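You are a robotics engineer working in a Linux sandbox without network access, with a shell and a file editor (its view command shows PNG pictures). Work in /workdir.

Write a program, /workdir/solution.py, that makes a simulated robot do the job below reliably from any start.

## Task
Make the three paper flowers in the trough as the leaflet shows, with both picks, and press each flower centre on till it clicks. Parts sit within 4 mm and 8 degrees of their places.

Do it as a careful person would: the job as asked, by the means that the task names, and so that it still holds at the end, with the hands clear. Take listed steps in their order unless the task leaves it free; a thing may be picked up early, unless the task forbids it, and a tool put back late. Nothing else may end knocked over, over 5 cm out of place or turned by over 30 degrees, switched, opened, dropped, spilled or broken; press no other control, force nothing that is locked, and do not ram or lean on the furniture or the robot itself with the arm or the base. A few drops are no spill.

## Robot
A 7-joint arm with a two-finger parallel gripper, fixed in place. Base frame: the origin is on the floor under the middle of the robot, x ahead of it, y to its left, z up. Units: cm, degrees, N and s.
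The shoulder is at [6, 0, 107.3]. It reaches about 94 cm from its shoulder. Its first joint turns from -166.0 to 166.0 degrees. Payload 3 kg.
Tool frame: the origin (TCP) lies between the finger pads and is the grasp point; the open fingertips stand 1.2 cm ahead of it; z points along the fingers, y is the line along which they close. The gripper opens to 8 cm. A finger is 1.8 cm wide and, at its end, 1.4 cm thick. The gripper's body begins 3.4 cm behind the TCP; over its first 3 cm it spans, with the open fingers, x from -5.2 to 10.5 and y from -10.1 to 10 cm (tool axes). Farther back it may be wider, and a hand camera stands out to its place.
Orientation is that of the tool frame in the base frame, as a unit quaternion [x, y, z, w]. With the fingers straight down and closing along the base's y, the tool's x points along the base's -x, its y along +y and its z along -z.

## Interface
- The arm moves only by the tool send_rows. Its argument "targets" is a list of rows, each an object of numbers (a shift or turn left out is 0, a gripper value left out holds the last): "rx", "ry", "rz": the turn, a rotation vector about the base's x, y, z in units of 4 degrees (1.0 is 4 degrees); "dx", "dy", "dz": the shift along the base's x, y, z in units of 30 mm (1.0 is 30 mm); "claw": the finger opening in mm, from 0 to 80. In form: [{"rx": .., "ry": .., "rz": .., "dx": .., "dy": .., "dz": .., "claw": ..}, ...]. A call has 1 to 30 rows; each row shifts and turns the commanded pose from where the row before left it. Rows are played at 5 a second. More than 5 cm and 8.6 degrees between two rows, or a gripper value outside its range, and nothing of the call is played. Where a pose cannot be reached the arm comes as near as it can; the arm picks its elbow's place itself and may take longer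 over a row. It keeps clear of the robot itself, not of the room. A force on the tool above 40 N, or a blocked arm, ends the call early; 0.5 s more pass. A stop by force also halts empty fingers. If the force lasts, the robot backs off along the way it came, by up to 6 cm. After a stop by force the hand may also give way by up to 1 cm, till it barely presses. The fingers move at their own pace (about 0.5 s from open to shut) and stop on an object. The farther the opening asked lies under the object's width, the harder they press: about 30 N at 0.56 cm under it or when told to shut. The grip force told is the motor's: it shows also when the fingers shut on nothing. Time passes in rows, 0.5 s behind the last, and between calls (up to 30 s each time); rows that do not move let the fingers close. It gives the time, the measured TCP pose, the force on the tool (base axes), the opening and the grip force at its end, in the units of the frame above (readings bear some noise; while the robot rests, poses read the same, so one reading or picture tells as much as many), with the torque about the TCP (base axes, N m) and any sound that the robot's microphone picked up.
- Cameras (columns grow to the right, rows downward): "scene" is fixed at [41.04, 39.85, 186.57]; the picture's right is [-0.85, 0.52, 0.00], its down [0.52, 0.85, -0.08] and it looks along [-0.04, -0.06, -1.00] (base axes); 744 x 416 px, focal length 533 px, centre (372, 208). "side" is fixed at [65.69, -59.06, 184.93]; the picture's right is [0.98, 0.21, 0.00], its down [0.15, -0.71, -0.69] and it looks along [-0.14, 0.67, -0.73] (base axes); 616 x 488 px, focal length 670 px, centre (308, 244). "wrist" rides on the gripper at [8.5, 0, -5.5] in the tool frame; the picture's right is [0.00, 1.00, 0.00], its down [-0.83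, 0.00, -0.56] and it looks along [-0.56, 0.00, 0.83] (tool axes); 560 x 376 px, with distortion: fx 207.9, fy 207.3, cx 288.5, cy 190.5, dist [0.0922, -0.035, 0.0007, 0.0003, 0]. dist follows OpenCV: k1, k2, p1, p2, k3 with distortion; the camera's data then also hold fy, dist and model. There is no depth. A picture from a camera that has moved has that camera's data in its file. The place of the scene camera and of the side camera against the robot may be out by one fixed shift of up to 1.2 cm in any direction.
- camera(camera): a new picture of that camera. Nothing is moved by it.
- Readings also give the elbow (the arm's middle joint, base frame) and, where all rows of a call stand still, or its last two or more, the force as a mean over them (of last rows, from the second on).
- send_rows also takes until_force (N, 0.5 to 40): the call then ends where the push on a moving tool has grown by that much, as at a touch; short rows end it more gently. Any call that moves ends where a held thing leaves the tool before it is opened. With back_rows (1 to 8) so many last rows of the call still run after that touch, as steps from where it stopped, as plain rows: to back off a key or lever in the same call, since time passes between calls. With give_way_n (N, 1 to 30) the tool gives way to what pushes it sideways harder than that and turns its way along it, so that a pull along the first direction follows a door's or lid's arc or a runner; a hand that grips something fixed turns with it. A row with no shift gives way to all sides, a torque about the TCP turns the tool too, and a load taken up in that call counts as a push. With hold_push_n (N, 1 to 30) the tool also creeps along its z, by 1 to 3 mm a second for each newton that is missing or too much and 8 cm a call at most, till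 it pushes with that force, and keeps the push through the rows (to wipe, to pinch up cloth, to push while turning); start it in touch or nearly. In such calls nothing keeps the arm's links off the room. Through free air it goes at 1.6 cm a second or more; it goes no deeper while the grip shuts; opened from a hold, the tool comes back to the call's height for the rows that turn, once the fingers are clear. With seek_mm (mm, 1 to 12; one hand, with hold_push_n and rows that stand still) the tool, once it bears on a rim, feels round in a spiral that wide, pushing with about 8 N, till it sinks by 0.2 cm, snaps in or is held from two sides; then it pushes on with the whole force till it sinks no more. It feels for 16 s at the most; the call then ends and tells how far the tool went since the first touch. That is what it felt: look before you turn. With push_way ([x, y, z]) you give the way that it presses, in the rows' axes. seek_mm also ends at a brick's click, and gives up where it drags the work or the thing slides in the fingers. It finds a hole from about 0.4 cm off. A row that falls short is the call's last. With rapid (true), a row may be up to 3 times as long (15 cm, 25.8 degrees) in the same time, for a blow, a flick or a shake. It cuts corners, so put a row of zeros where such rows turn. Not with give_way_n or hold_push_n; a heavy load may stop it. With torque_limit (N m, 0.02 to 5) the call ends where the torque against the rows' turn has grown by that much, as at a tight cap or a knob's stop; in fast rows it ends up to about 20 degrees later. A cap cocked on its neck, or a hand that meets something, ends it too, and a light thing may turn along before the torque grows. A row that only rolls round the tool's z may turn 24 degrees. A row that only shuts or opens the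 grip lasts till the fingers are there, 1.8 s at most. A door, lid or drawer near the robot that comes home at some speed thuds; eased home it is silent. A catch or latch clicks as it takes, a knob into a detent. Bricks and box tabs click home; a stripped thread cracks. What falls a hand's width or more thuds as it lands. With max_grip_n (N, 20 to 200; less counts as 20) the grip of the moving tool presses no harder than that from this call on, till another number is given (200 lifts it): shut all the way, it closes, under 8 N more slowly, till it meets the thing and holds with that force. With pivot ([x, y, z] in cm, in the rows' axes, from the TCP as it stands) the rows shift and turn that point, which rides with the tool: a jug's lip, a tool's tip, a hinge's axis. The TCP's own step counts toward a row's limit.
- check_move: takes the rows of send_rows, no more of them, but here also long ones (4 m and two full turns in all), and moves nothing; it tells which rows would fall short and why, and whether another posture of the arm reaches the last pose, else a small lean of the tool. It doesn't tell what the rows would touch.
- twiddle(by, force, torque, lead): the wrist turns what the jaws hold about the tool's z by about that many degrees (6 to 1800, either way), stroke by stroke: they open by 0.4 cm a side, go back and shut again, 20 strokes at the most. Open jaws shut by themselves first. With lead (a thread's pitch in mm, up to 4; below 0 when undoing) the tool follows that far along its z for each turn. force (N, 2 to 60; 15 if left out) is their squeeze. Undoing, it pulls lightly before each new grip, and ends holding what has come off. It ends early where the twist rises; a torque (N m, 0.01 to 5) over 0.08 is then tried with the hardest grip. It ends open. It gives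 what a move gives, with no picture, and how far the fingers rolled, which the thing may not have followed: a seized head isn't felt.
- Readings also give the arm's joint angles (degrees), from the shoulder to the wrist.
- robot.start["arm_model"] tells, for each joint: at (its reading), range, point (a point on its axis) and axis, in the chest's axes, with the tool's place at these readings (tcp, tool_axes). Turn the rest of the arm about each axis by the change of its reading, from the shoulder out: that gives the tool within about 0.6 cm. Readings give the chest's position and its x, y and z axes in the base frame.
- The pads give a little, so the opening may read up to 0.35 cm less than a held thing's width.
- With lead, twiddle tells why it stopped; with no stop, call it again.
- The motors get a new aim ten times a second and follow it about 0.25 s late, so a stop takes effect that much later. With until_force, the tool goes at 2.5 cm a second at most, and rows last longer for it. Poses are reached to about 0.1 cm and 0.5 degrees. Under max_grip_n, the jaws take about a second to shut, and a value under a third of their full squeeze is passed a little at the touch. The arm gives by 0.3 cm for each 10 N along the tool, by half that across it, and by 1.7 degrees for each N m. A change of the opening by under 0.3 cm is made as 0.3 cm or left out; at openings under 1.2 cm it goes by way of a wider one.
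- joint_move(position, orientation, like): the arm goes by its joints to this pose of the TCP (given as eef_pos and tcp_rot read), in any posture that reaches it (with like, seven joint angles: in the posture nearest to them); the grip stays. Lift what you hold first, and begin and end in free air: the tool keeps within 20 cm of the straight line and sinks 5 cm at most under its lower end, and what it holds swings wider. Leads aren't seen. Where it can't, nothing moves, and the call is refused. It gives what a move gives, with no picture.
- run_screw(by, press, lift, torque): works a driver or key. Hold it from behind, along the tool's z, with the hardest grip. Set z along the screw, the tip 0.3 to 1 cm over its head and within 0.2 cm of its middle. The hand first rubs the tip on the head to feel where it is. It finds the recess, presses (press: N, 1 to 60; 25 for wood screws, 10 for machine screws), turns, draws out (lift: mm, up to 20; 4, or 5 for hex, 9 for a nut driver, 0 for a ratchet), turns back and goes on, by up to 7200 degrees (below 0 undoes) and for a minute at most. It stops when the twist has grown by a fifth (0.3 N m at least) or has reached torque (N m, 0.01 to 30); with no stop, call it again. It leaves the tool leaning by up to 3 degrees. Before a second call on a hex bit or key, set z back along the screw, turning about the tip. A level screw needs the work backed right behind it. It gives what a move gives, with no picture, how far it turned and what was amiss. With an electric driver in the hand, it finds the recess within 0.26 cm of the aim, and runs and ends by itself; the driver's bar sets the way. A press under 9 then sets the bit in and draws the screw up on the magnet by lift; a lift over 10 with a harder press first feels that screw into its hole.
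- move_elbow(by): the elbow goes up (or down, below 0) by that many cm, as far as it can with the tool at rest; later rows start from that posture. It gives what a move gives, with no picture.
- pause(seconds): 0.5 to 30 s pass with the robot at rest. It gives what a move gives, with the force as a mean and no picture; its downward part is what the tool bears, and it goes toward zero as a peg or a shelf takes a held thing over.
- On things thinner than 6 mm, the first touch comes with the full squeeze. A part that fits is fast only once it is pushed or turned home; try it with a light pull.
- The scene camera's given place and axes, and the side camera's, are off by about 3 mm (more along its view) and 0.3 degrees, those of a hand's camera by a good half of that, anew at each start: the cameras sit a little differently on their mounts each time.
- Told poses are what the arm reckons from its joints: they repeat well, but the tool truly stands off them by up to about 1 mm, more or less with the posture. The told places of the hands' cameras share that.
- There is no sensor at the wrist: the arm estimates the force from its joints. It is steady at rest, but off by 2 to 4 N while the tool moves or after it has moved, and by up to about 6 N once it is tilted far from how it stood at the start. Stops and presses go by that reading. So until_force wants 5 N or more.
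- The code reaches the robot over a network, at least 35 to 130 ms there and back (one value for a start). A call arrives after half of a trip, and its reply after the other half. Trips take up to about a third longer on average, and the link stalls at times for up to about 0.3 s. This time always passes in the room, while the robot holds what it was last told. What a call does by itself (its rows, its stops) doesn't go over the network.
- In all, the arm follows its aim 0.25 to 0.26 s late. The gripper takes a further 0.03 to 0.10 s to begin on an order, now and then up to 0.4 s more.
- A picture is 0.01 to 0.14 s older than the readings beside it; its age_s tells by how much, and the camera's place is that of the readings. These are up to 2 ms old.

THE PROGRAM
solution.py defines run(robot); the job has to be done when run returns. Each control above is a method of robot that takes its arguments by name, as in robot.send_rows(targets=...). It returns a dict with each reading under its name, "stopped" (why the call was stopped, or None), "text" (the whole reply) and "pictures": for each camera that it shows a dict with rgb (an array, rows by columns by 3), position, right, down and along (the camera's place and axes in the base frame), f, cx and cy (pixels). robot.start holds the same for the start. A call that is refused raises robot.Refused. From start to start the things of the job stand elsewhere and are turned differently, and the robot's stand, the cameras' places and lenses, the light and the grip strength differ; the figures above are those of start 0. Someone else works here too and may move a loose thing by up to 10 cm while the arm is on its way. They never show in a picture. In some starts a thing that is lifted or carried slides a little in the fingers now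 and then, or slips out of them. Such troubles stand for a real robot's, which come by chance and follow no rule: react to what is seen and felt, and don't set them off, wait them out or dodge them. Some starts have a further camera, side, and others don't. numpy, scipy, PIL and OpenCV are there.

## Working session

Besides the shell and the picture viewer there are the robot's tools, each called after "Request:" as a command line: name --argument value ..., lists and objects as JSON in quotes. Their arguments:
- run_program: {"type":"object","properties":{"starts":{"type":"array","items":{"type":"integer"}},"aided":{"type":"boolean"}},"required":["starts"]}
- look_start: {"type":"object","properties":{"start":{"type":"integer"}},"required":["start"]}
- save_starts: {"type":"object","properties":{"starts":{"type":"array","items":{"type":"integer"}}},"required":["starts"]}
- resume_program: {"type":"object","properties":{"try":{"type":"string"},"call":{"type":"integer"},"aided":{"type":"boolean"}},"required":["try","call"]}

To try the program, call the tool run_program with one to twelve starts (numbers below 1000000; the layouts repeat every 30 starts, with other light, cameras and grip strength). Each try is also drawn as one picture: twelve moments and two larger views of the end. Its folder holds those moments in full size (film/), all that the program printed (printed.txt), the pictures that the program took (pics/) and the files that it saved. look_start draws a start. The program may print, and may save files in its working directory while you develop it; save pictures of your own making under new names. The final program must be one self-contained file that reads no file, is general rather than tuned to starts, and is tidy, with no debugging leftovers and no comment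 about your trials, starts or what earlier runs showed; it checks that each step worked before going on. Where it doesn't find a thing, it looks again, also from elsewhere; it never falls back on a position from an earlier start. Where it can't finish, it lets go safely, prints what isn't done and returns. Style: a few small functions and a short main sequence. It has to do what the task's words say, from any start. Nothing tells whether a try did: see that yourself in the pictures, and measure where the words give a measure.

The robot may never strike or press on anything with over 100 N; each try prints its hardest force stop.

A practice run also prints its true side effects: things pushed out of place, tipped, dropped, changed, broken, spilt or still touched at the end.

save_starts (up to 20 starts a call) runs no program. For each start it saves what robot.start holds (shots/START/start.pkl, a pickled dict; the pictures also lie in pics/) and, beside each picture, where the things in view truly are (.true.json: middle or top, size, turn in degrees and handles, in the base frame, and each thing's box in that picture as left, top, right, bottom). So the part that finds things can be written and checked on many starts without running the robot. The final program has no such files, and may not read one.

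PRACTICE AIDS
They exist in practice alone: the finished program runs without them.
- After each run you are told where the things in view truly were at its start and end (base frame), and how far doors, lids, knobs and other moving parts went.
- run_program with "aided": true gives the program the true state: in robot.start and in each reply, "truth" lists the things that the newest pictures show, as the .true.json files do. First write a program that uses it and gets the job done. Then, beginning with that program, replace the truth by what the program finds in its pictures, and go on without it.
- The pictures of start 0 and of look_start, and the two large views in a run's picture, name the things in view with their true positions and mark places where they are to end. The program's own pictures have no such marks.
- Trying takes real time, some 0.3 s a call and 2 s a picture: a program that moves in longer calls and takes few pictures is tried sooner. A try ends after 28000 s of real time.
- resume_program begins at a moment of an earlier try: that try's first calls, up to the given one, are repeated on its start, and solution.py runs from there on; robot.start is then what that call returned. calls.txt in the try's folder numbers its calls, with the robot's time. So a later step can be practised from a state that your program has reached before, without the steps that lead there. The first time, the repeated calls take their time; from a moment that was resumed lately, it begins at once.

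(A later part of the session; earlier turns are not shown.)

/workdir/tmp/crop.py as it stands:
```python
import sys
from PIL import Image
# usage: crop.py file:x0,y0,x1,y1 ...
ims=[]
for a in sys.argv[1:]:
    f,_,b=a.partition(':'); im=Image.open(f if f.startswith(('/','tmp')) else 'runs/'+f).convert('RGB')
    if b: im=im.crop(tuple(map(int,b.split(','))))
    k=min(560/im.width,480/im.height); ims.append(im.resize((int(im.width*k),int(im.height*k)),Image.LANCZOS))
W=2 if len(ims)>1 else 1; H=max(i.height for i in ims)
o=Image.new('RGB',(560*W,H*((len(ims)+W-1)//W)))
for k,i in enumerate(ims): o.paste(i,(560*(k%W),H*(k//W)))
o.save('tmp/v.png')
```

```bash
cd /workdir && cut -c1-190 runs/077_start218/log.txt | sed -n 1,110p | grep -v 'PLAN.*None' | awk '!/^    #/ || /stop|left|thud|snap/ || NR>18' | head -90; ls runs/077_start218 | head -40 | tr '\n' ' '
```

```text
table [46.61 32.65 75.  ] yaw -154.7 tilt 0.0 [64.46 15.08 75.02] yaw 136.0 tilt 0.0 [25.07 55.42 75.01] yaw 129.4 tilt 0.0 [ 0.03  0.09 -0.02]
 p3 leaflet 0.90 [57.96 49.15 75.01] yaw -44.5 tilt 59.3 
 p4 trough 0.74 [46.58 32.67 74.98] yaw -154.7 tilt 0.0 
share 0.99
tray 0.16 [124.05   9.17  75.  ] yaw 164.1 tilt 0.0
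tray 0.16 [121.91  14.02  75.  ] yaw 80.5 tilt 0.0
 p5 racks 0.75 [64.5  15.13 74.97] yaw 136.1 tilt 0.0 
 p5 found red pick 0.70 [65.58 14.09 75.47] yaw 136.1 tilt 0.0 
 p5 found teal pick 0.74 [60.14 19.43 75.47] yaw 136.1 tilt 0.0 
 p5 found dark green stem 0.38 [73.98 18.5  75.47] yaw 136.1 tilt 0.0 
 p5 found light brown stem 0.53 [64.74 27.74 75.47] yaw 136.1 tilt 0.0 
 p5 found light green stem 0.52 [69.49 23.08 75.47] yaw 136.1 tilt 0.0 
#10 PLAN red pick 0.21 heading 46 lean 0
    #12 t17 n3 [60.54 18.93 84.92] h46 j-41 e[-0.   -0.02 -0.05] F[-0.2, 0.7, 0.0] gap 3.43 0.2
 p6 close red pick 0.98 [65.46 14.12 75.47] yaw 135.7 tilt 0.4 
    #14 t18 n3 [65.61 14.09 85.  ] h46 j-39 e[ 0.03 -0.    0.03] F[-1.9, 0.3, -1.5] gap 3.43 0.0
    #15 t19 n1 [65.6  14.06 84.99] h46 j-39 e[ 0.02 -0.03  0.02] F[-1.8, -0.1, -1.5] gap 3.43 0.1
 p7 close red pick 1.00 [65.53 14.13 75.45] yaw 135.7 tilt 0.3 
    #17 t20 n1 [65.52 14.11 83.08] h46 j-39 e[-0.02 -0.05  0.08] F[-0.5, 0.7, 0.3] gap 3.43 0.1
    #18 t22 n3 [65.54 14.14 80.97] h46 j-37 e[-0.   -0.02 -0.03] F[-0.3, 0.1, 0.9] gap 3.43 0.1
    #19 t24 n9 [65.58 14.12 81.02] h46 j-37 e[ 0.04 -0.04  0.02] F[-0.3, 0.7, -0.8] gap 3.43 0.1
    #20 t25 n1 [65.56 14.12 81.04] h46 j-37 e[ 0.02 -0.04  0.04] F[-0.5, 0.8, -1.2] gap 2.48 18.2
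 p8 rest red pick 0.98 [0.23 0.01 5.54] change [0.24 0.01 0.  ] 
    #22 t27 n5 [65.53 14.15 84.71] h46 j-39 e[-0.01 -0.01  0.01] F[-0.8, 0.0, -1.2] gap 2.48 17.4
    #23 t28 n3 [62.81 17.84 84.75] h57 j-38 e[0. 0. 0.] F[-0.1, 0.4, 0.3] gap 1.39 0.1 stopped in row 3: the held thing left the tool; the commanded pose is now the measured one
    #24 t29 n1 [62.84 17.83 84.74] h57 j-38 e[0.03 0.01 0.04] F[-0.3, 0.3, 0.6] gap 1.39 0.1
    #25 t30 n4 [62.77 17.78 95.97] h57 j-48 e[-0.04 -0.04 -0.07] F[0.0, -0.3, -0.2] gap 1.39 0.0
    #26 t33 n12 [43.56 33.63 96.01] h116 j-34 e[-0.06 -0.04 -0.03] F[-0.7, -0.2, -1.1] gap 1.39 0.1
 p9 held red pick 0.01 [0.24 0.   5.47] change [ 0.01 -0.01 -0.07] [ 0.09  0.12 -0.03] 
TROUBLE the red pick is not in the hand
 p10 held red pick 0.02 [0.23 0.01 5.56] change [-0.    0.    0.02] [-0.01 -0.02 -0.  ] 
    #29 t36 n1 [43.61 33.64 96.02] h116 j-34 e[-0.01 -0.03 -0.02] F[-0.3, -0.5, -0.3] gap 3.4 0.0
    #30 t38 n4 [43.62 33.66 99.05] h116 j-34 e[ 0.   -0.01  0.01] F[0.4, -1.0, -0.4] gap 3.4 0.0
    #31 t39 n1 [43.61 33.67 99.03] h116 j-34 e[-0.01  0.   -0.01] F[0.4, -1.0, -0.4] gap 3.4 0.0
    #32 t44 n21 [ 58.99  13.7  100.98] h15 j-52 e[-0.02 -0.01 -0.02] F[-0.5, 0.0, -0.5] gap 7.96 0.1
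tray 0.15 [124.12   9.47  75.01] yaw 163.9 tilt 0.0
tray 0.16 [121.19  14.22  75.  ] yaw 80.5 tilt 0.0
 p11 racks 0.79 [64.49 15.15 74.97] yaw 136.1 tilt 0.0 
 p11 found red pick -0.00 [59.95 19.53 75.47] yaw 136.1 tilt 0.0 
 p11 found teal pick 0.78 [60.3  19.36 75.47] yaw 136.1 tilt 0.0 
 p11 found dark green stem 0.37 [73.75 18.46 75.47] yaw 136.1 tilt 0.0 
 p11 found light brown stem 0.55 [64.89 27.84 75.47] yaw 136.1 tilt 0.0 
 p11 found light green stem 0.50 [69.28 23.02 75.47] yaw 136.1 tilt 0.0 
    #34 t46 n8 [62.75 15.23 94.99] h-22 j-49 e[-0.02 -0.02 -0.01] F[-0.5, 0.6, -0.6] gap 7.96 0.0
    #36 t50 n15 [63.52 11.9  95.  ] h48 j-38 e[-0.04 -0.03  0.  ] F[-0.5, -0.8, -0.2] gap 7.96 0.0
 p13 found yellow centre 0.49 [75.61 22.68 75.47] yaw 1.1 tilt 0.0 
 p13 found red pick 0.74 [63.54 19.28 75.73] yaw 59.7 tilt 90.4 
 p13 found brown centre 0.65 [60.2  27.41 75.54] yaw 3.2 tilt 0.0 
 p13 found cream centre 0.87 [63.58 10.84 75.57] yaw 2.6 tilt 0.1 
    #38 t60 n14 [66.6  17.58 91.65] h-18 j-45 e[-0.01 -0.06 -0.05] F[-0.5, 0.0, -0.5] gap 7.96 0.0
    #39 t61 n2 [66.63 17.59 86.98] h-18 j-41 e[ 0.02 -0.05 -0.02] F[-0.7, 0.1, -0.1] gap 7.96 0.0
    #41 t62 n2 [66.53 17.64 91.65] h-18 j-44 e[-0.08 -0.   -0.05] F[0.3, 0.3, -0.7] gap 7.96 0.1
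    #42 t66 n15 [66.96 19.01 91.73] h52 j-32 e[-0.   -0.02  0.03] F[-0.1, -0.4, -1.0] gap 7.96 0.1
    #43 t67 n3 [66.94 19.01 85.05] h52 j-28 e[-0.02 -0.02  0.05] F[-0.3, 0.0, 0.3] gap 7.96 0.1
 p15 close red pick 0.97 [63.52 19.27 75.85] yaw 59.9 tilt 91.8 
draw 180 1.4
draw 140 0.2
draw -140 1.4
draw 90 0.5
draw -90 1.4
    #45 t84 n3 [66.9  18.97 91.74] h52 j-32 e[-0.06 -0.06  0.04] F[-1.9, 0.3, -1.6] gap 7.96 0.1
    #46 t86 n5 [65.21 18.23 91.74] h30 j-36 e[-0.04 -0.04  0.04] F[-0.3, 0.1, -0.7] gap 3.06 0.0
    #47 t87 n4 [65.23 18.31 80.14] h30 j-29 e[-0.02  0.04 -0.05] F[-0.5, 0.5, -0.3] gap 0.0 19.9
    #48 t88 n3 [65.23 18.27 78.14] h30 j-27 e[-0.02 -0.   -0.05] F[-0.5, 0.9, 0.4] gap 0.0 20.5
    #49 t92 n23 [65.29 18.26 76.97] h30 j-26 e[0. 0. 0.] F[-0.2, -1.4, -0.9] gap 0.0 21.3 stopped in row 16: the force on the tool changed by as much as was asked; the commanded pose now lie
    #50 t93 n1 [65.27 18.29 76.96] h30 j-26 e[-0.02  0.03  0.14] F[-1.2, -1.8, 2.9] gap 0.0 20.7
    #51 t96 n9 [64.02 20.37 76.97] h30 j-26 e[-0.02 -0.06  0.15] F[0.3, -2.6, 5.3] gap 0.0 20.3
    #52 t97 n5 [63.93 20.43 80.76] h30 j-28 e[-0.11 -0.   -0.06] F[-0.9, -0.1, -0.8] gap 0.0 20.2
    #53 t100 n10 [63.97 20.42 94.45] h30 j-36 e[-0.07 -0.01 -0.05] F[0.7, -0.4, -0.6] gap 0.0 20.4
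    #54 t101 n4 [ 58.89  13.66 100.94] h14 j-45 e[-0.1  -0.06 -0.06] F[-1.8, 0.4, -0.4] gap 7.92 0.1
tray 0.15 [121.33  14.13  75.  ] yaw 80.8 tilt 0.0
tray 0.15 [121.53  14.14  75.  ] yaw 80.5 tilt 0.0
 p16 racks 0.78 [64.51 15.12 74.97] yaw 136.1 tilt 0.0 
 p16 found red pick 0.02 [60.39 19.66 75.47] yaw 136.1 tilt 0.0 
 p16 found teal pick 0.72 [60.18 19.28 75.47] yaw 136.1 tilt 0.0 
 p16 found dark green stem 0.41 [74.43 18.61 75.47] yaw 136.1 tilt 0.0 
 p16 found light brown stem 0.54 [64.91 27.81 75.47] yaw 136.1 tilt 0.0 
 p16 found light green stem 0.53 [69.3  22.99 75.47] yaw 136.1 tilt 0.0 
    #56 t104 n7 [60.58 20.08 94.94] h-17 j-44 e[-0.09 -0.04 -0.06] F[-0.5, -1.3, -0.5] gap 7.92 0.1
    #58 t108 n15 [61.74 16.93 95.  ] h53 j-35 e[-0.01  0.05  0.  ] F[-1.3, -1.0, -0.1] gap 7.92 0.0
 p18 found yellow centre 0.34 [75.02 22.27 76.2 ] yaw -0.2 tilt 0.1 
 p18 found red pick 0.88 [62.44 21.35 75.74] yaw 59.2 tilt 91.2 
 p18 found brown centre 0.62 [60.26 27.46 75.45] yaw 2.0 tilt 0.1 
 p18 found cream centre 0.89 [63.61 10.84 75.49] yaw -1.3 tilt 0.0 
    #60 t118 n14 [65.42 19.74 91.7 ] h-16 j-41 e[-0.07  0.03  0.  ] F[-0.1, 1.2, 0.0] gap 7.92 0.1
    #61 t119 n2 [65.43 19.71 86.99] h-16 j-38 e[-0.06 -0.   -0.01] F[-0.2, 0.4, -0.4] gap 7.92 0.1
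    #63 t120 n2 [65.42 19.73 91.63] h-16 j-42 e[-0.07  0.02 -0.07] F[-0.5, 0.6, -0.3] gap 7.92 0.1
    #64 t124 n15 [65.72 21.12 91.73] h54 j-29 e[-0.08  0.01  0.03] F[-1.0, -0.1, 0.2] gap 7.92 0.0
    #65 t125 n3 [65.72 21.06 84.99] h53 j-25 e[-0.08 -0.05 -0.01] F[0.4, -0.5, -0.1] gap 7.92 0.0
 p20 close red pick 0.96 [62.37 21.35 75.73] yaw 59.2 tilt 90.3 
calls.txt d002_table.jpg d003_leaflet.jpg d004_trough.jpg d006_close_red_pick.jpg d007_close_red_pick.jpg d009_held.jpg d010_held.jpg d013_found_brown_centre.jpg d013_found_cream_centre.jpg d013_found_yellow_centre.jpg d015_close_red_pick.jpg d018_found_brown_centre.jpg d018_found_cream_centre.jpg d018_found_yellow_centre.jpg d020_close_red_pick.jpg d023_found_brown_centre.jpg d023_found_cream_centre.jpg d023_found_yellow_centre.jpg d025_close_red_pick.jpg d028_found_brown_centre.jpg d028_found_cream_centre.jpg d028_found_yellow_centre.jpg d030_close_red_pick.jpg d033_found_brown_centre.jpg d033_found_cream_centre.jpg d033_found_yellow_centre.jpg d035_close_red_pick.jpg d038_found_brown_centre.jpg d038_found_cream_centre.jpg d038_found_yellow_centre.jpg d040_close_red_pick.jpg d043_found_brown_centre.jpg d043_found_cream_centre.jpg d043_found_yellow_centre.jpg d045_close_red_pick.jpg d048_found_brown_centre.jpg d048_found_cream_centre.jpg d048_found_yellow_centre.jpg d050_close_red_pick.jpg 
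```

```bash
cd /workdir && grep -E 'close red|TROUBLE' runs/077_start218/log.txt | cut -c1-100; python3 tmp/crop.py 077_start218/d015_close_red_pick.jpg 077_start218/d020_close_red_pick.jpg 077_start218/d025_close_red_pick.jpg 077_start218/d050_close_red_pick.jpg; cat tmp/e_drop3.py; cat tmp/fails.py | head -30
```

```text
 p6 close red pick 0.98 [65.46 14.12 75.47] yaw 135.7 tilt 0.4 
 p7 close red pick 1.00 [65.53 14.13 75.45] yaw 135.7 tilt 0.3 
TROUBLE the red pick is not in the hand
 p15 close red pick 0.97 [63.52 19.27 75.85] yaw 59.9 tilt 91.8 
 p20 close red pick 0.96 [62.37 21.35 75.73] yaw 59.2 tilt 90.3 
 p25 close red pick 0.95 [63.59 19.19 75.83] yaw 58.9 tilt 90.7 
 p30 close red pick 0.96 [61.78 22.47 75.74] yaw 58.2 tilt 90.5 
 p35 close red pick 0.92 [62.89 20.64 76.  ] yaw 59.0 tilt 93.0 
 p40 close red pick 0.91 [60.92 21.79 75.81] yaw 59.4 tilt 91.0 
TROUBLE no room to take the red pick
 p45 close red pick 0.90 [60.9  21.81 75.78] yaw 59.2 tilt 90.4 
TROUBLE no room to take the red pick
 p50 close red pick 0.90 [60.91 21.8  75.81] yaw 59.2 tilt 90.6 
TROUBLE no room to take the red pick
 p55 close red pick 0.90 [60.91 21.81 75.75] yaw 59.1 tilt 90.1 
TROUBLE no room to take the red pick
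 p60 close red pick 0.93 [60.9  21.8  75.83] yaw 59.3 tilt 91.1 
TROUBLE no room to take the red pick
 p65 close red pick 0.92 [60.89 21.79 75.88] yaw 59.4 tilt 91.4 
TROUBLE no room to take the red pick
 p70 close red pick 0.92 [60.93 21.82 75.79] yaw 59.1 tilt 90.8 
TROUBLE no room to take the red pick

def real_run(robot):
    global CAP
    job = Job(robot); arm = job.arm
    rng = np.random.default_rng(int(abs(arm.pose[0,3])*1000 + abs(arm.pose[1,3])*100) + SEED)
    plan = dict(left=None); real_play = Arm.play
    def play(s, poses, gap=None, **o):
        if job.held is None or plan['left'] is None: return real_play(s, poses, gap, **o)
        way = np.cumsum([norm((b - a)[:3, 3]) for a, b in zip([s.aim] + poses, poses)])
        if plan['left'] >= way[-1]:
            plan['left'] -= way[-1]; return real_play(s, poses, gap, **o)
        k = int(np.searchsorted(way, plan['left'])); plan['left'] = None
        if k and not real_play(s, poses[:k], gap, **o): return False
        say('DROP', job.held.name, s.aim[:3, 3], '#', STATE['calls'], 'p', STATE['pics']); plan['did'] = s.aim[2, 3]
        w = job.held.width
        ok = real_play(s, poses[k:k + 2], w + 0.6, **o); real_play(s, [s.aim], w + 0.6); real_play(s, [s.aim], max(w - 1.2, 0))
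        return ok and (real_play(s, poses[k + 2:], None, **o) if poses[k + 2:] else True)
    Arm.play = play
    job.survey(); bad = []; out = []
    for part in job.parts:
        if part.base in bad or STATE['pics'] > 480: continue
        plan.update(left=rng.uniform(4, 21) if rng.random() < CHANCE.get(part.kind) else None, did=None)
        c = STATE['calls']; CAP = STATE['pics'] + 90
        try: job.mount(part); res = 'ok'
        except (Trouble, robot.Refused) as e:
            res = 'FAILED'; say('FAILED', part.name, e); plan['left'] = None
            if part.kind == 'leaves': part.put(part.base.pose @ part.seat, part.base); job.done.append(part)
            else: bad += [part] + [part.base] * (part.base is not job.trough)
            try: job.withdraw()
            except Trouble: break
        if plan['did'] or res != 'ok': out.append(f"{part.name} {plan['did'] or 0:.0f} {res} {STATE['calls'] - c}")
    job.withdraw(); print('; '.join(out))
real_print = print
def print(*a, **k):
    if not str(a[0]).startswith('Trying'): real_print(*a, **k)
SEED, CHANCE = 3, dict(pick=.6, stem=.2, leaves=.6, ring=.25, centre=.8)
import sys,glob,re,itertools
for d in sorted(glob.glob(f'runs/{sys.argv[1]}_*')):
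    L=open(d+'/log.txt').read().split('\n')
    drops=[i for i,l in enumerate(L) if l.startswith('DROP')]
    for i,l in enumerate(L):
        if l.startswith('FAILED'):
            j=max([k for k in drops if k<i] or [0]); print(d[5:],L[j][:80],'lines',j,i)
            ev=[]
            for x in L[j:i]:
                if x.startswith('TROUBLE'): ev.append('T:'+x[8:].replace('the ','')[:40])
                elif 'PLAN' in x: ev.append('P'+' '.join(x.split()[-5:]).split(' ',0)[0].replace('heading ','h').replace(' lean ','l') if 'None' not in x else 'P-')
            print('    ',' | '.join(k+('*%d'%n if n>1 else '') for k,n in ((k,len(list(g))) for k,g in itertools.groupby(ev)))[:420])
            c=[x for x in L[j:i] if ' close ' in x or ' found ' in x and ' '.join(L[j].split()[1:3]) in x and 'None' not in x]
            for x in c[:1]+c[-1:]: print('      ',x[:140])
```

View /workdir/tmp/v.png

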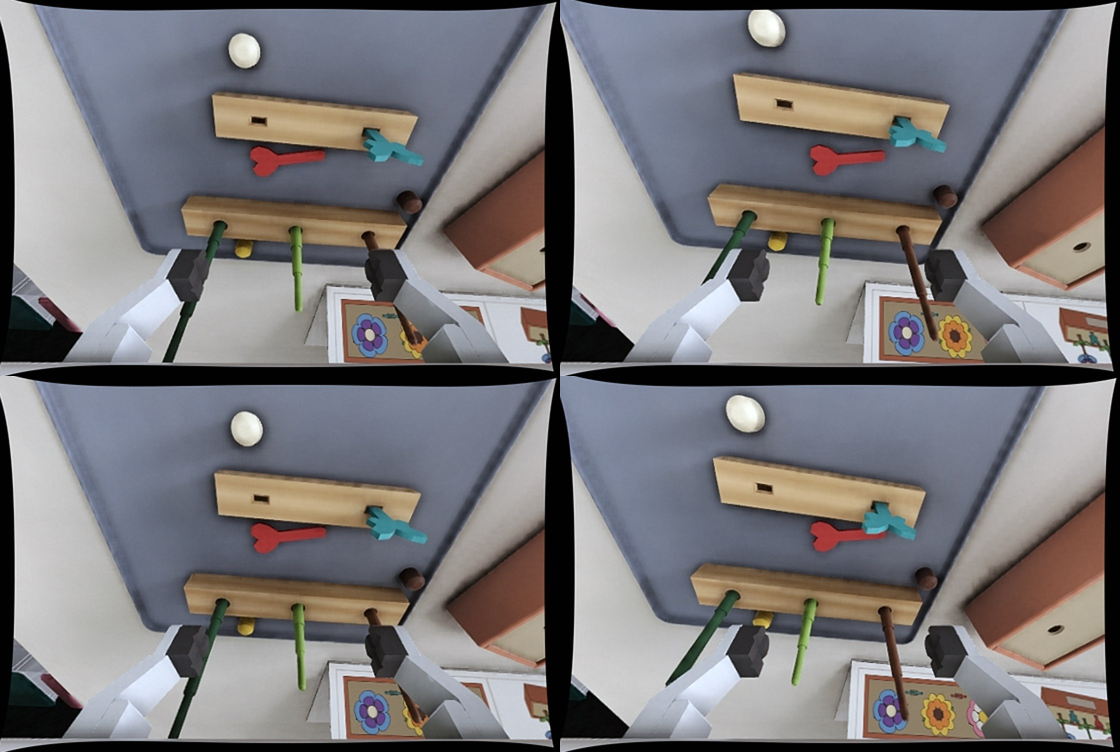

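```bash
cd /workdir && ls && wc -l src/*.py && cat build.sh && cat src/b_things.py
```

```text
__pycache__
build.sh
bundle.py
cam.py
core.py
data.py
dev.py
ed.py
exp.sh
from.sh
lg.sh
off.py
pics
runs
rv.py
shapes.py
sheet.py
shots
solution.py
src
src_v43
src_v54
src_v56
src_v58
src_v61
src_v67
src_v73
st.py
start0
t1.py
t2.py
t3.py
t4.py
t5.py
t6.py
tmp
truth.py
tv.py
vis.py
   65 src/a_geometry.py
  203 src/b_things.py
  284 src/c_vision.py
  124 src/d_arm.py
  814 src/e_job.py
   67 src/z_dev.py
 1557 total
#!/bin/bash
cd /workdir
cat src/a_geometry.py src/b_things.py src/c_vision.py src/d_arm.py src/e_job.py > core.py
if [ "$1" = final ]; then grep -v '^ *note(' core.py > solution.py; else cat core.py src/z_dev.py > solution.py; fi
printf '\n\ndef note(*a): pass\n' >> core.py
python3 -m py_compile solution.py && wc -l solution.py
# ---------------------------------------------------------------- shapes (lists of convex pieces)

def box(xs, ys, zs):
    return np.array([(x, y, z) for x in xs for y in ys for z in zs], float)


def lathe(*profile):
    a = np.linspace(0, 2 * np.pi, 24, endpoint=False)
    return np.vstack([np.c_[r * np.cos(a), r * np.sin(a), np.full(len(a), z)] for r, z in profile])


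def spun(piece, count):
    return [carry(turn(z=360 * k / count), piece) for k in range(count)]


def bounds(pieces):
    return np.array([box(*zip(piece.min(0), piece.max(0))) for piece in pieces])


def pick_shape(*lobes):
    heads = [np.array([(x, y, z) for x, z in lobe for y in (-0.15, 0.15)]) for lobe in lobes]
    return [box((-0.4, 0.4), (-0.15, 0.15), (0, 4))] + [piece for head in heads for piece in spun(head, 2)]


def stem_shape(length):
    return [lathe((0.3, 0), (0.45, 0.15), (0.45, 4)), lathe((0.35, 4), (0.35, length - 2.4)),
            lathe((0.24, length - 2.4), (0.24, length - 0.18), (0.12, length))]


def leaf_shape():
    rib = (0.6, 0.2, 0.33), (1.07, 0.7, 0.46), (1.85, 0.75, 0.68), (2.83, 0, 0.95)
    blade = np.vstack([box((x,), (-y, y), (z - 0.1, z)) for x, y, z in rib])
    return [lathe((0.7, 0), (0.7, 0.9))] + spun(blade, 2)


def ring_shape(petals, radius, height, tip_length, half_width):
    a = np.linspace(-np.pi / 2, np.pi / 2, 11)
    x, y = np.r_[radius - tip_length * (1 - np.cos(a)), 0.5, 0.5], np.r_[half_width * np.sin(a), -0.3, 0.3]
    z = 0.1 + (height - 0.1) * ((np.hypot(x, y) - 0.5) / (radius - 0.5)) ** 1.4
    return [lathe((0.6, 0), (0.6, 0.8))] + spun(np.r_[np.c_[x, y, z], np.c_[x, y, z - 0.06]], petals)


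def hand_shape(gap):
    """Both fingers, the hand's body, the camera with its stalk, and the wrist, in the tool frame."""
    y = gap / 2
    tip = box((-0.92, 0.92), (y, y + 1.4), (-0.7, 1.15))
    link = np.r_[box((-0.92, 0.92), (y + 0.8, y + 1.9), (-0.5,)), box((-1.2, 1.2), (y + 0.8, y + 2.9), (-3.4,))]
    return spun(tip, 2) + spun(link, 2) + [
        box((-2.3, 2.3), (-10.2, 10.2), (-3.4, -5)), box((-3.3, 3.3), (-10.2, 10.2), (-5, -12)),
        box((-5.3, 0), (-4.5, 4.5), (-3.6, -12)), box((7.2, 11.6), (-2.3, 2.3), (-4.6, -9.5)),
        box((0, 11), (-2, 2), (-6.2, -12)), box((-6.5, 6.5), (-6.5, 6.5), (-11, -30))]


TABLE_TOP, FLOOR = box((-300, 300), (-300, 300), (0, TABLE)), box((-12.8, 12.8), (-14.8, 14.8), (0, 0.5))
PEGS = np.array([box((-0.55, 0.55), (-0.55, 0.55), (0.5, 2)) + (x, y, 0)
                 for x in (-8.5, 0, 8.5) for y in (-8.5, 0, 8.5)])

# Hue with its tolerance, and the ranges of saturation and brightness, with the table taken as white.
COLOURS = {
    'red': (0, 9, .4, .8, .35, 1.15), 'teal': (186, 12, .3, .75, .3, 1.15), 'green': (100, 9, .28, .65, .3, 1.1),
    'light green': (84, 9, .3, .65, .5, 1.25), 'dark green': (135, 16, .22, .65, .15, .65),
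    'light brown': (22, 7, .3, .62, .35, .9), 'pink': (331, 14, .18, .55, .55, 1.35),
    'yellow': (50, 7, .36, .8, .5, 1.35), 'blue': (211, 8, .3, .65, .5, 1.4), 'white': (230, 999, 0, .06, .8, 1.4),
    'orange': (28, 7, .5, .85, .5, 1.3), 'purple': (265, 10, .3, .65, .3, 1.15), 'brown': (15, 8, .24, .55, .15, .68),
    'cream': (50, 14, .07, .24, .36, 1.35), 'clay': (18, 6, .27, .62, .55, 1.2), 'soil': (45, 8, .11, .26, .6, 1.1),
    'dark': (0, 999, 0, 1, 0, .5), 'wood': (36, 6, .26, .55, .45, 1.1), 'slate': (225, 28, .09, .28, .4, .95),
    'grey': (0, 999, 0, .07, .38, 1.4), 'print': (0, 999, .24, .8, .4, 1.1), 'gleam': (0, 999, 0, .06, .8, 1.4)}


# How a lying part may be taken: the places along it, the hand's turns and rolls, the fingertips' depth under its axis.
WHEN_LYING = {'pick': ((5.05,), (0, 180), (0,), (0.22,)), 'centre': ((0.7,), range(0, 360, 30), (0,), (0.6, 0.15, -0.1)),
              'stem': ((5.2, 6.5, 8.2, 1.5), (0, 180), (0, 4, -4), (0.38,))}


class Thing:
    """Something on the table. Its pose is kept relative to its host, once it sits in or on one."""

    def __init__(self, name, colours, pieces, turns, solid=None, marks=None):
        self.name, self.colours, self.pieces, self.turns, self.marks = name, colours, pieces, turns, marks
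        self.solid, self.edge = bounds(solid or pieces), colours
        corners = np.vstack(pieces)
        self.middle, self.size = (corners.min(0) + corners.max(0)) / 2, np.ptp(corners, axis=0)
        self.host = self.local = self.home = self.last_place = None

    @property
    def pose(self):
        return self.host.pose @ self.local if self.host else self.local

    def put(self, pose, host=None):
        self.host, self.local = host, inv(host.pose) @ pose if host else pose
        if pose is not None:
            self.last_place = pose[:3, 3]

    def holds(self, point):
        """Tells whether the point is over it."""
        return (abs(carry(inv(self.pose), point) - self.middle) < self.size / 2)[:2].all()

    def spins(self):
        """The turns about its axis that leave it looking the same (a round thing has turns = 0)."""
        return [turn(z=angle) for angle in np.arange(0, 360, 360 / (self.turns or 24))]


class Part(Thing):
    """A piece of the kit: where it goes (seat, in its base's frame) and how the jaws take it."""

    def __init__(self, kind, colour, pieces, turns, base, seat, depth, grip_height, width, grip_turn=0):
        super().__init__(f'{colour} {kind}', [colour], pieces, turns)
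        self.kind, self.base, self.seat, self.depth = kind, base, seat, depth
        self.grip, self.width = shift(z=grip_height) @ turn(z=grip_turn), width
        self.angle, self.offset, self.taken, self.misses, self.searches = 0.0, 0.0, False, 0, 0
        self.offsets = itertools.cycle((0.12, -0.12, 0, 0.22, -0.22))
        if colour == 'cream':
            self.colours += ['gleam']

    def rests(self):
        """The ways it can rest on the table: a list of standing poses and, if it can topple, one of lying poses."""
        groups = [[turn(z=angle) for angle in range(0, 360 // (self.turns or 360), 12)]]
        if self.kind in WHEN_LYING:
            groups.append([shift(z=self.size[1] / 2) @ turn(z=angle) @ turn(x=90) for angle in range(0, 360, 12)])
        return [[shift(z=TABLE + 0.25) @ rest for rest in group] for group in groups]

    def tumbles(self, height):
        """The ways it can be caught in a flower, with its middle at this height: one list for each tilt."""
        return [[shift(z=height) @ turn(z=angle) @ turn(x=tilt) @ turn(z=spin) @ shift(*-self.middle)
                 for angle in range(0, 360, 30) for spin in range(0, 360 // (self.turns or 360), 18)]
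                for tilt in (15, 40, 65, 90)]

    def grasps(self):
        """Poses of the hand on the part, in groups that hold it alike, each group with a cost."""
        pose = self.pose
        if tilt_of(pose) > 15 + 35 * (self.kind != 'centre') and self.kind in WHEN_LYING:
            places, sides, rolls, depths = WHEN_LYING[self.kind]
            for depth, roll, place, side, lean in itertools.product(depths, rolls, places, sides, (-43, -35, 22, 12, 0)):
                corner = carry(pose, (0, 0, place)) - (0, 0, depth - 0.03 * abs(roll))
                hand = hand_at(corner, bearing(pose[:3, 2]) + side, lean) @ turn(roll)
                cost = 0.4 * places.index(place) + abs(roll) / 4 + 6 * (side % 90 > 0) + 7 * depths.index(depth)
                yield cost, [hand @ shift(-0.92 * np.sign(lean), 0, -1.15)]
            return
        leans, offsets = (0, 7, -7, 14, -14, 21, -21, 28, -32), [(0, 0, 0)]
        if self.kind == 'stem':
            leans += (35,)
        if self.kind in ('leaves', 'ring'):
            offsets += [(0, 0, 0.38)] + [(0, y, 0.38) for y in (0.5, -0.5) if self.kind == 'leaves']
        if self.kind == 'centre':
            leans, offsets = leans + (-43,), [(0, y, z) for z in (0, 0.35) for y in (0, 0.35, -0.35)]
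        for lean, offset, side in itertools.product(leans, offsets, (90, -90)):
            grip = self.grip @ hand_at(offset, side, lean)
            yield 2 * norm(offset), [pose @ spin @ grip for spin in self.spins()]


def make_trough():
    holes = [lathe((0.44, 4.47)) + (x, 0.6, 0) for x in (-7.5, 0, 7.5)]
    slots = [box((x - 0.47, x + 0.47), (-2.16, -1.84), (4.47,)) for x in (-3.75, 3.75)]
    body = box((-11.62, 11.62), (-3.94, 3.94), (0, 4.83))
    trough = Thing('trough', ['clay', 'soil'], [body], 1, marks=holes + slots)
    trough.edge = ['clay']
    return trough


def make_tray():
    rims = spun(box((12.8, 13.5), (-15.5, 15.5), (0, 1)), 2) + spun(box((-13.5, 13.5), (14.8, 15.5), (0, 1)), 2)
    return Thing('tray', ['slate'], [box((-13.4, 13.4), (-15.4, 15.4), (0, 1))], 2, solid=rims)


def make_racks():
    """The two racks, in their tray's frame, and the places where a stem or a pick can stand in them."""
    racks = Thing('racks', ['wood'], [box((-7.5, 11.5), (-10.5, -7.5), (0.5, 2.5)),
                                      box((-4.25, 8.75), (-1.3, 1.3), (0.5, 1.9))], 1)
    racks.places = {'stem': [shift(x, -9, 0.5) for x in (-4.5, 2, 8.5)], 'pick': [shift(x, 0, 0.5) for x in (-1.5, 6)]}
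    return racks


def make_leaflet():
    """It is found by its large coloured panel. Its y axis runs up the sheet."""
    panel, sheet = box((0.8, 19), (2.2, 8.4), (0,)), box((-21, 21), (0, 31), (-4, 0))
    return Thing('leaflet', ['print'], [panel], 1, solid=[sheet])


def make_parts(trough):
    """The leaflet's steps, in its order."""
    heart = pick_shape([(0, 3.4), (.45, 3.74), (.99, 4.27), (1.28, 4.94), (1.09, 5.53), (.52, 5.72), (0, 5.22)])
    butterfly = pick_shape([(0, 4), (.91, 4.49), (1.4, 5.17), (1.13, 5.72), (.57, 5.56), (0, 4.9)],
                           [(0, 3.7), (.86, 3.43), (1.19, 3.75), (.91, 4.49), (0, 4.5)])
    parts = [Part('pick', 'red', heart, 2, trough, shift(-3.75, -2, 2.1), 2.5, 5.5, 2.6),
             Part('pick', 'teal', butterfly, 2, trough, shift(3.75, -2, 2.1), 2.5, 5.5, 2.8)]
    stems = [Part('stem', colour, stem_shape(length), 0, trough, shift(x, 0.6, 2.1), 2.5, length - 2.4, 0.7)
             for colour, x, length in (('light green', -7.5, 8.8), ('dark green', 0, 11.8), ('light brown', 7.5, 10.3))]
    parts += sorted(stems, key=lambda stem: -stem.size[2])
    parts += [Part('leaves', 'green', leaf_shape(), 2, stem, shift(z=4) @ turn(z=20), stem.size[2] - 4, 1.2, 1.4, 90)
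              for stem in stems]
    large = ('pink', 6, 5.6, .85, 1.18), ('yellow', 10, 5.6, .81, .69), ('blue', 5, 5.42, .82, 1.31)
    small = ('white', 6, 4, .54, .79), ('orange', 8, 4, .57, .62), ('purple', 5, 3.87, .57, .89)
    for rings, radius, height, depth in (large, 2.8, 1.16, 2.4), (small, 2, 1.05, 1.6):
        for stem, (colour, petals, width, *outline) in zip(stems, rings):
            ring = Part('ring', colour, ring_shape(petals, radius, height, *outline), petals, stem,
                        shift(z=stem.size[2] - depth), depth, 1.3, width)
            ring.grip = shift(x=(radius - width / 2) * (petals % 2)) @ ring.grip
            parts.append(ring)
    dome = [lathe((0.8, 0), (0.8, 1.25), (0.72, 1.41), (0.4, 1.53), (0, 1.6))]
    return parts + [Part('centre', colour, dome, 0, stem, shift(z=stem.size[2] - 0.8), 0.8, 1.5, 1.6)
                    for stem, colour in zip(stems, ('yellow', 'brown', 'cream'))]
```

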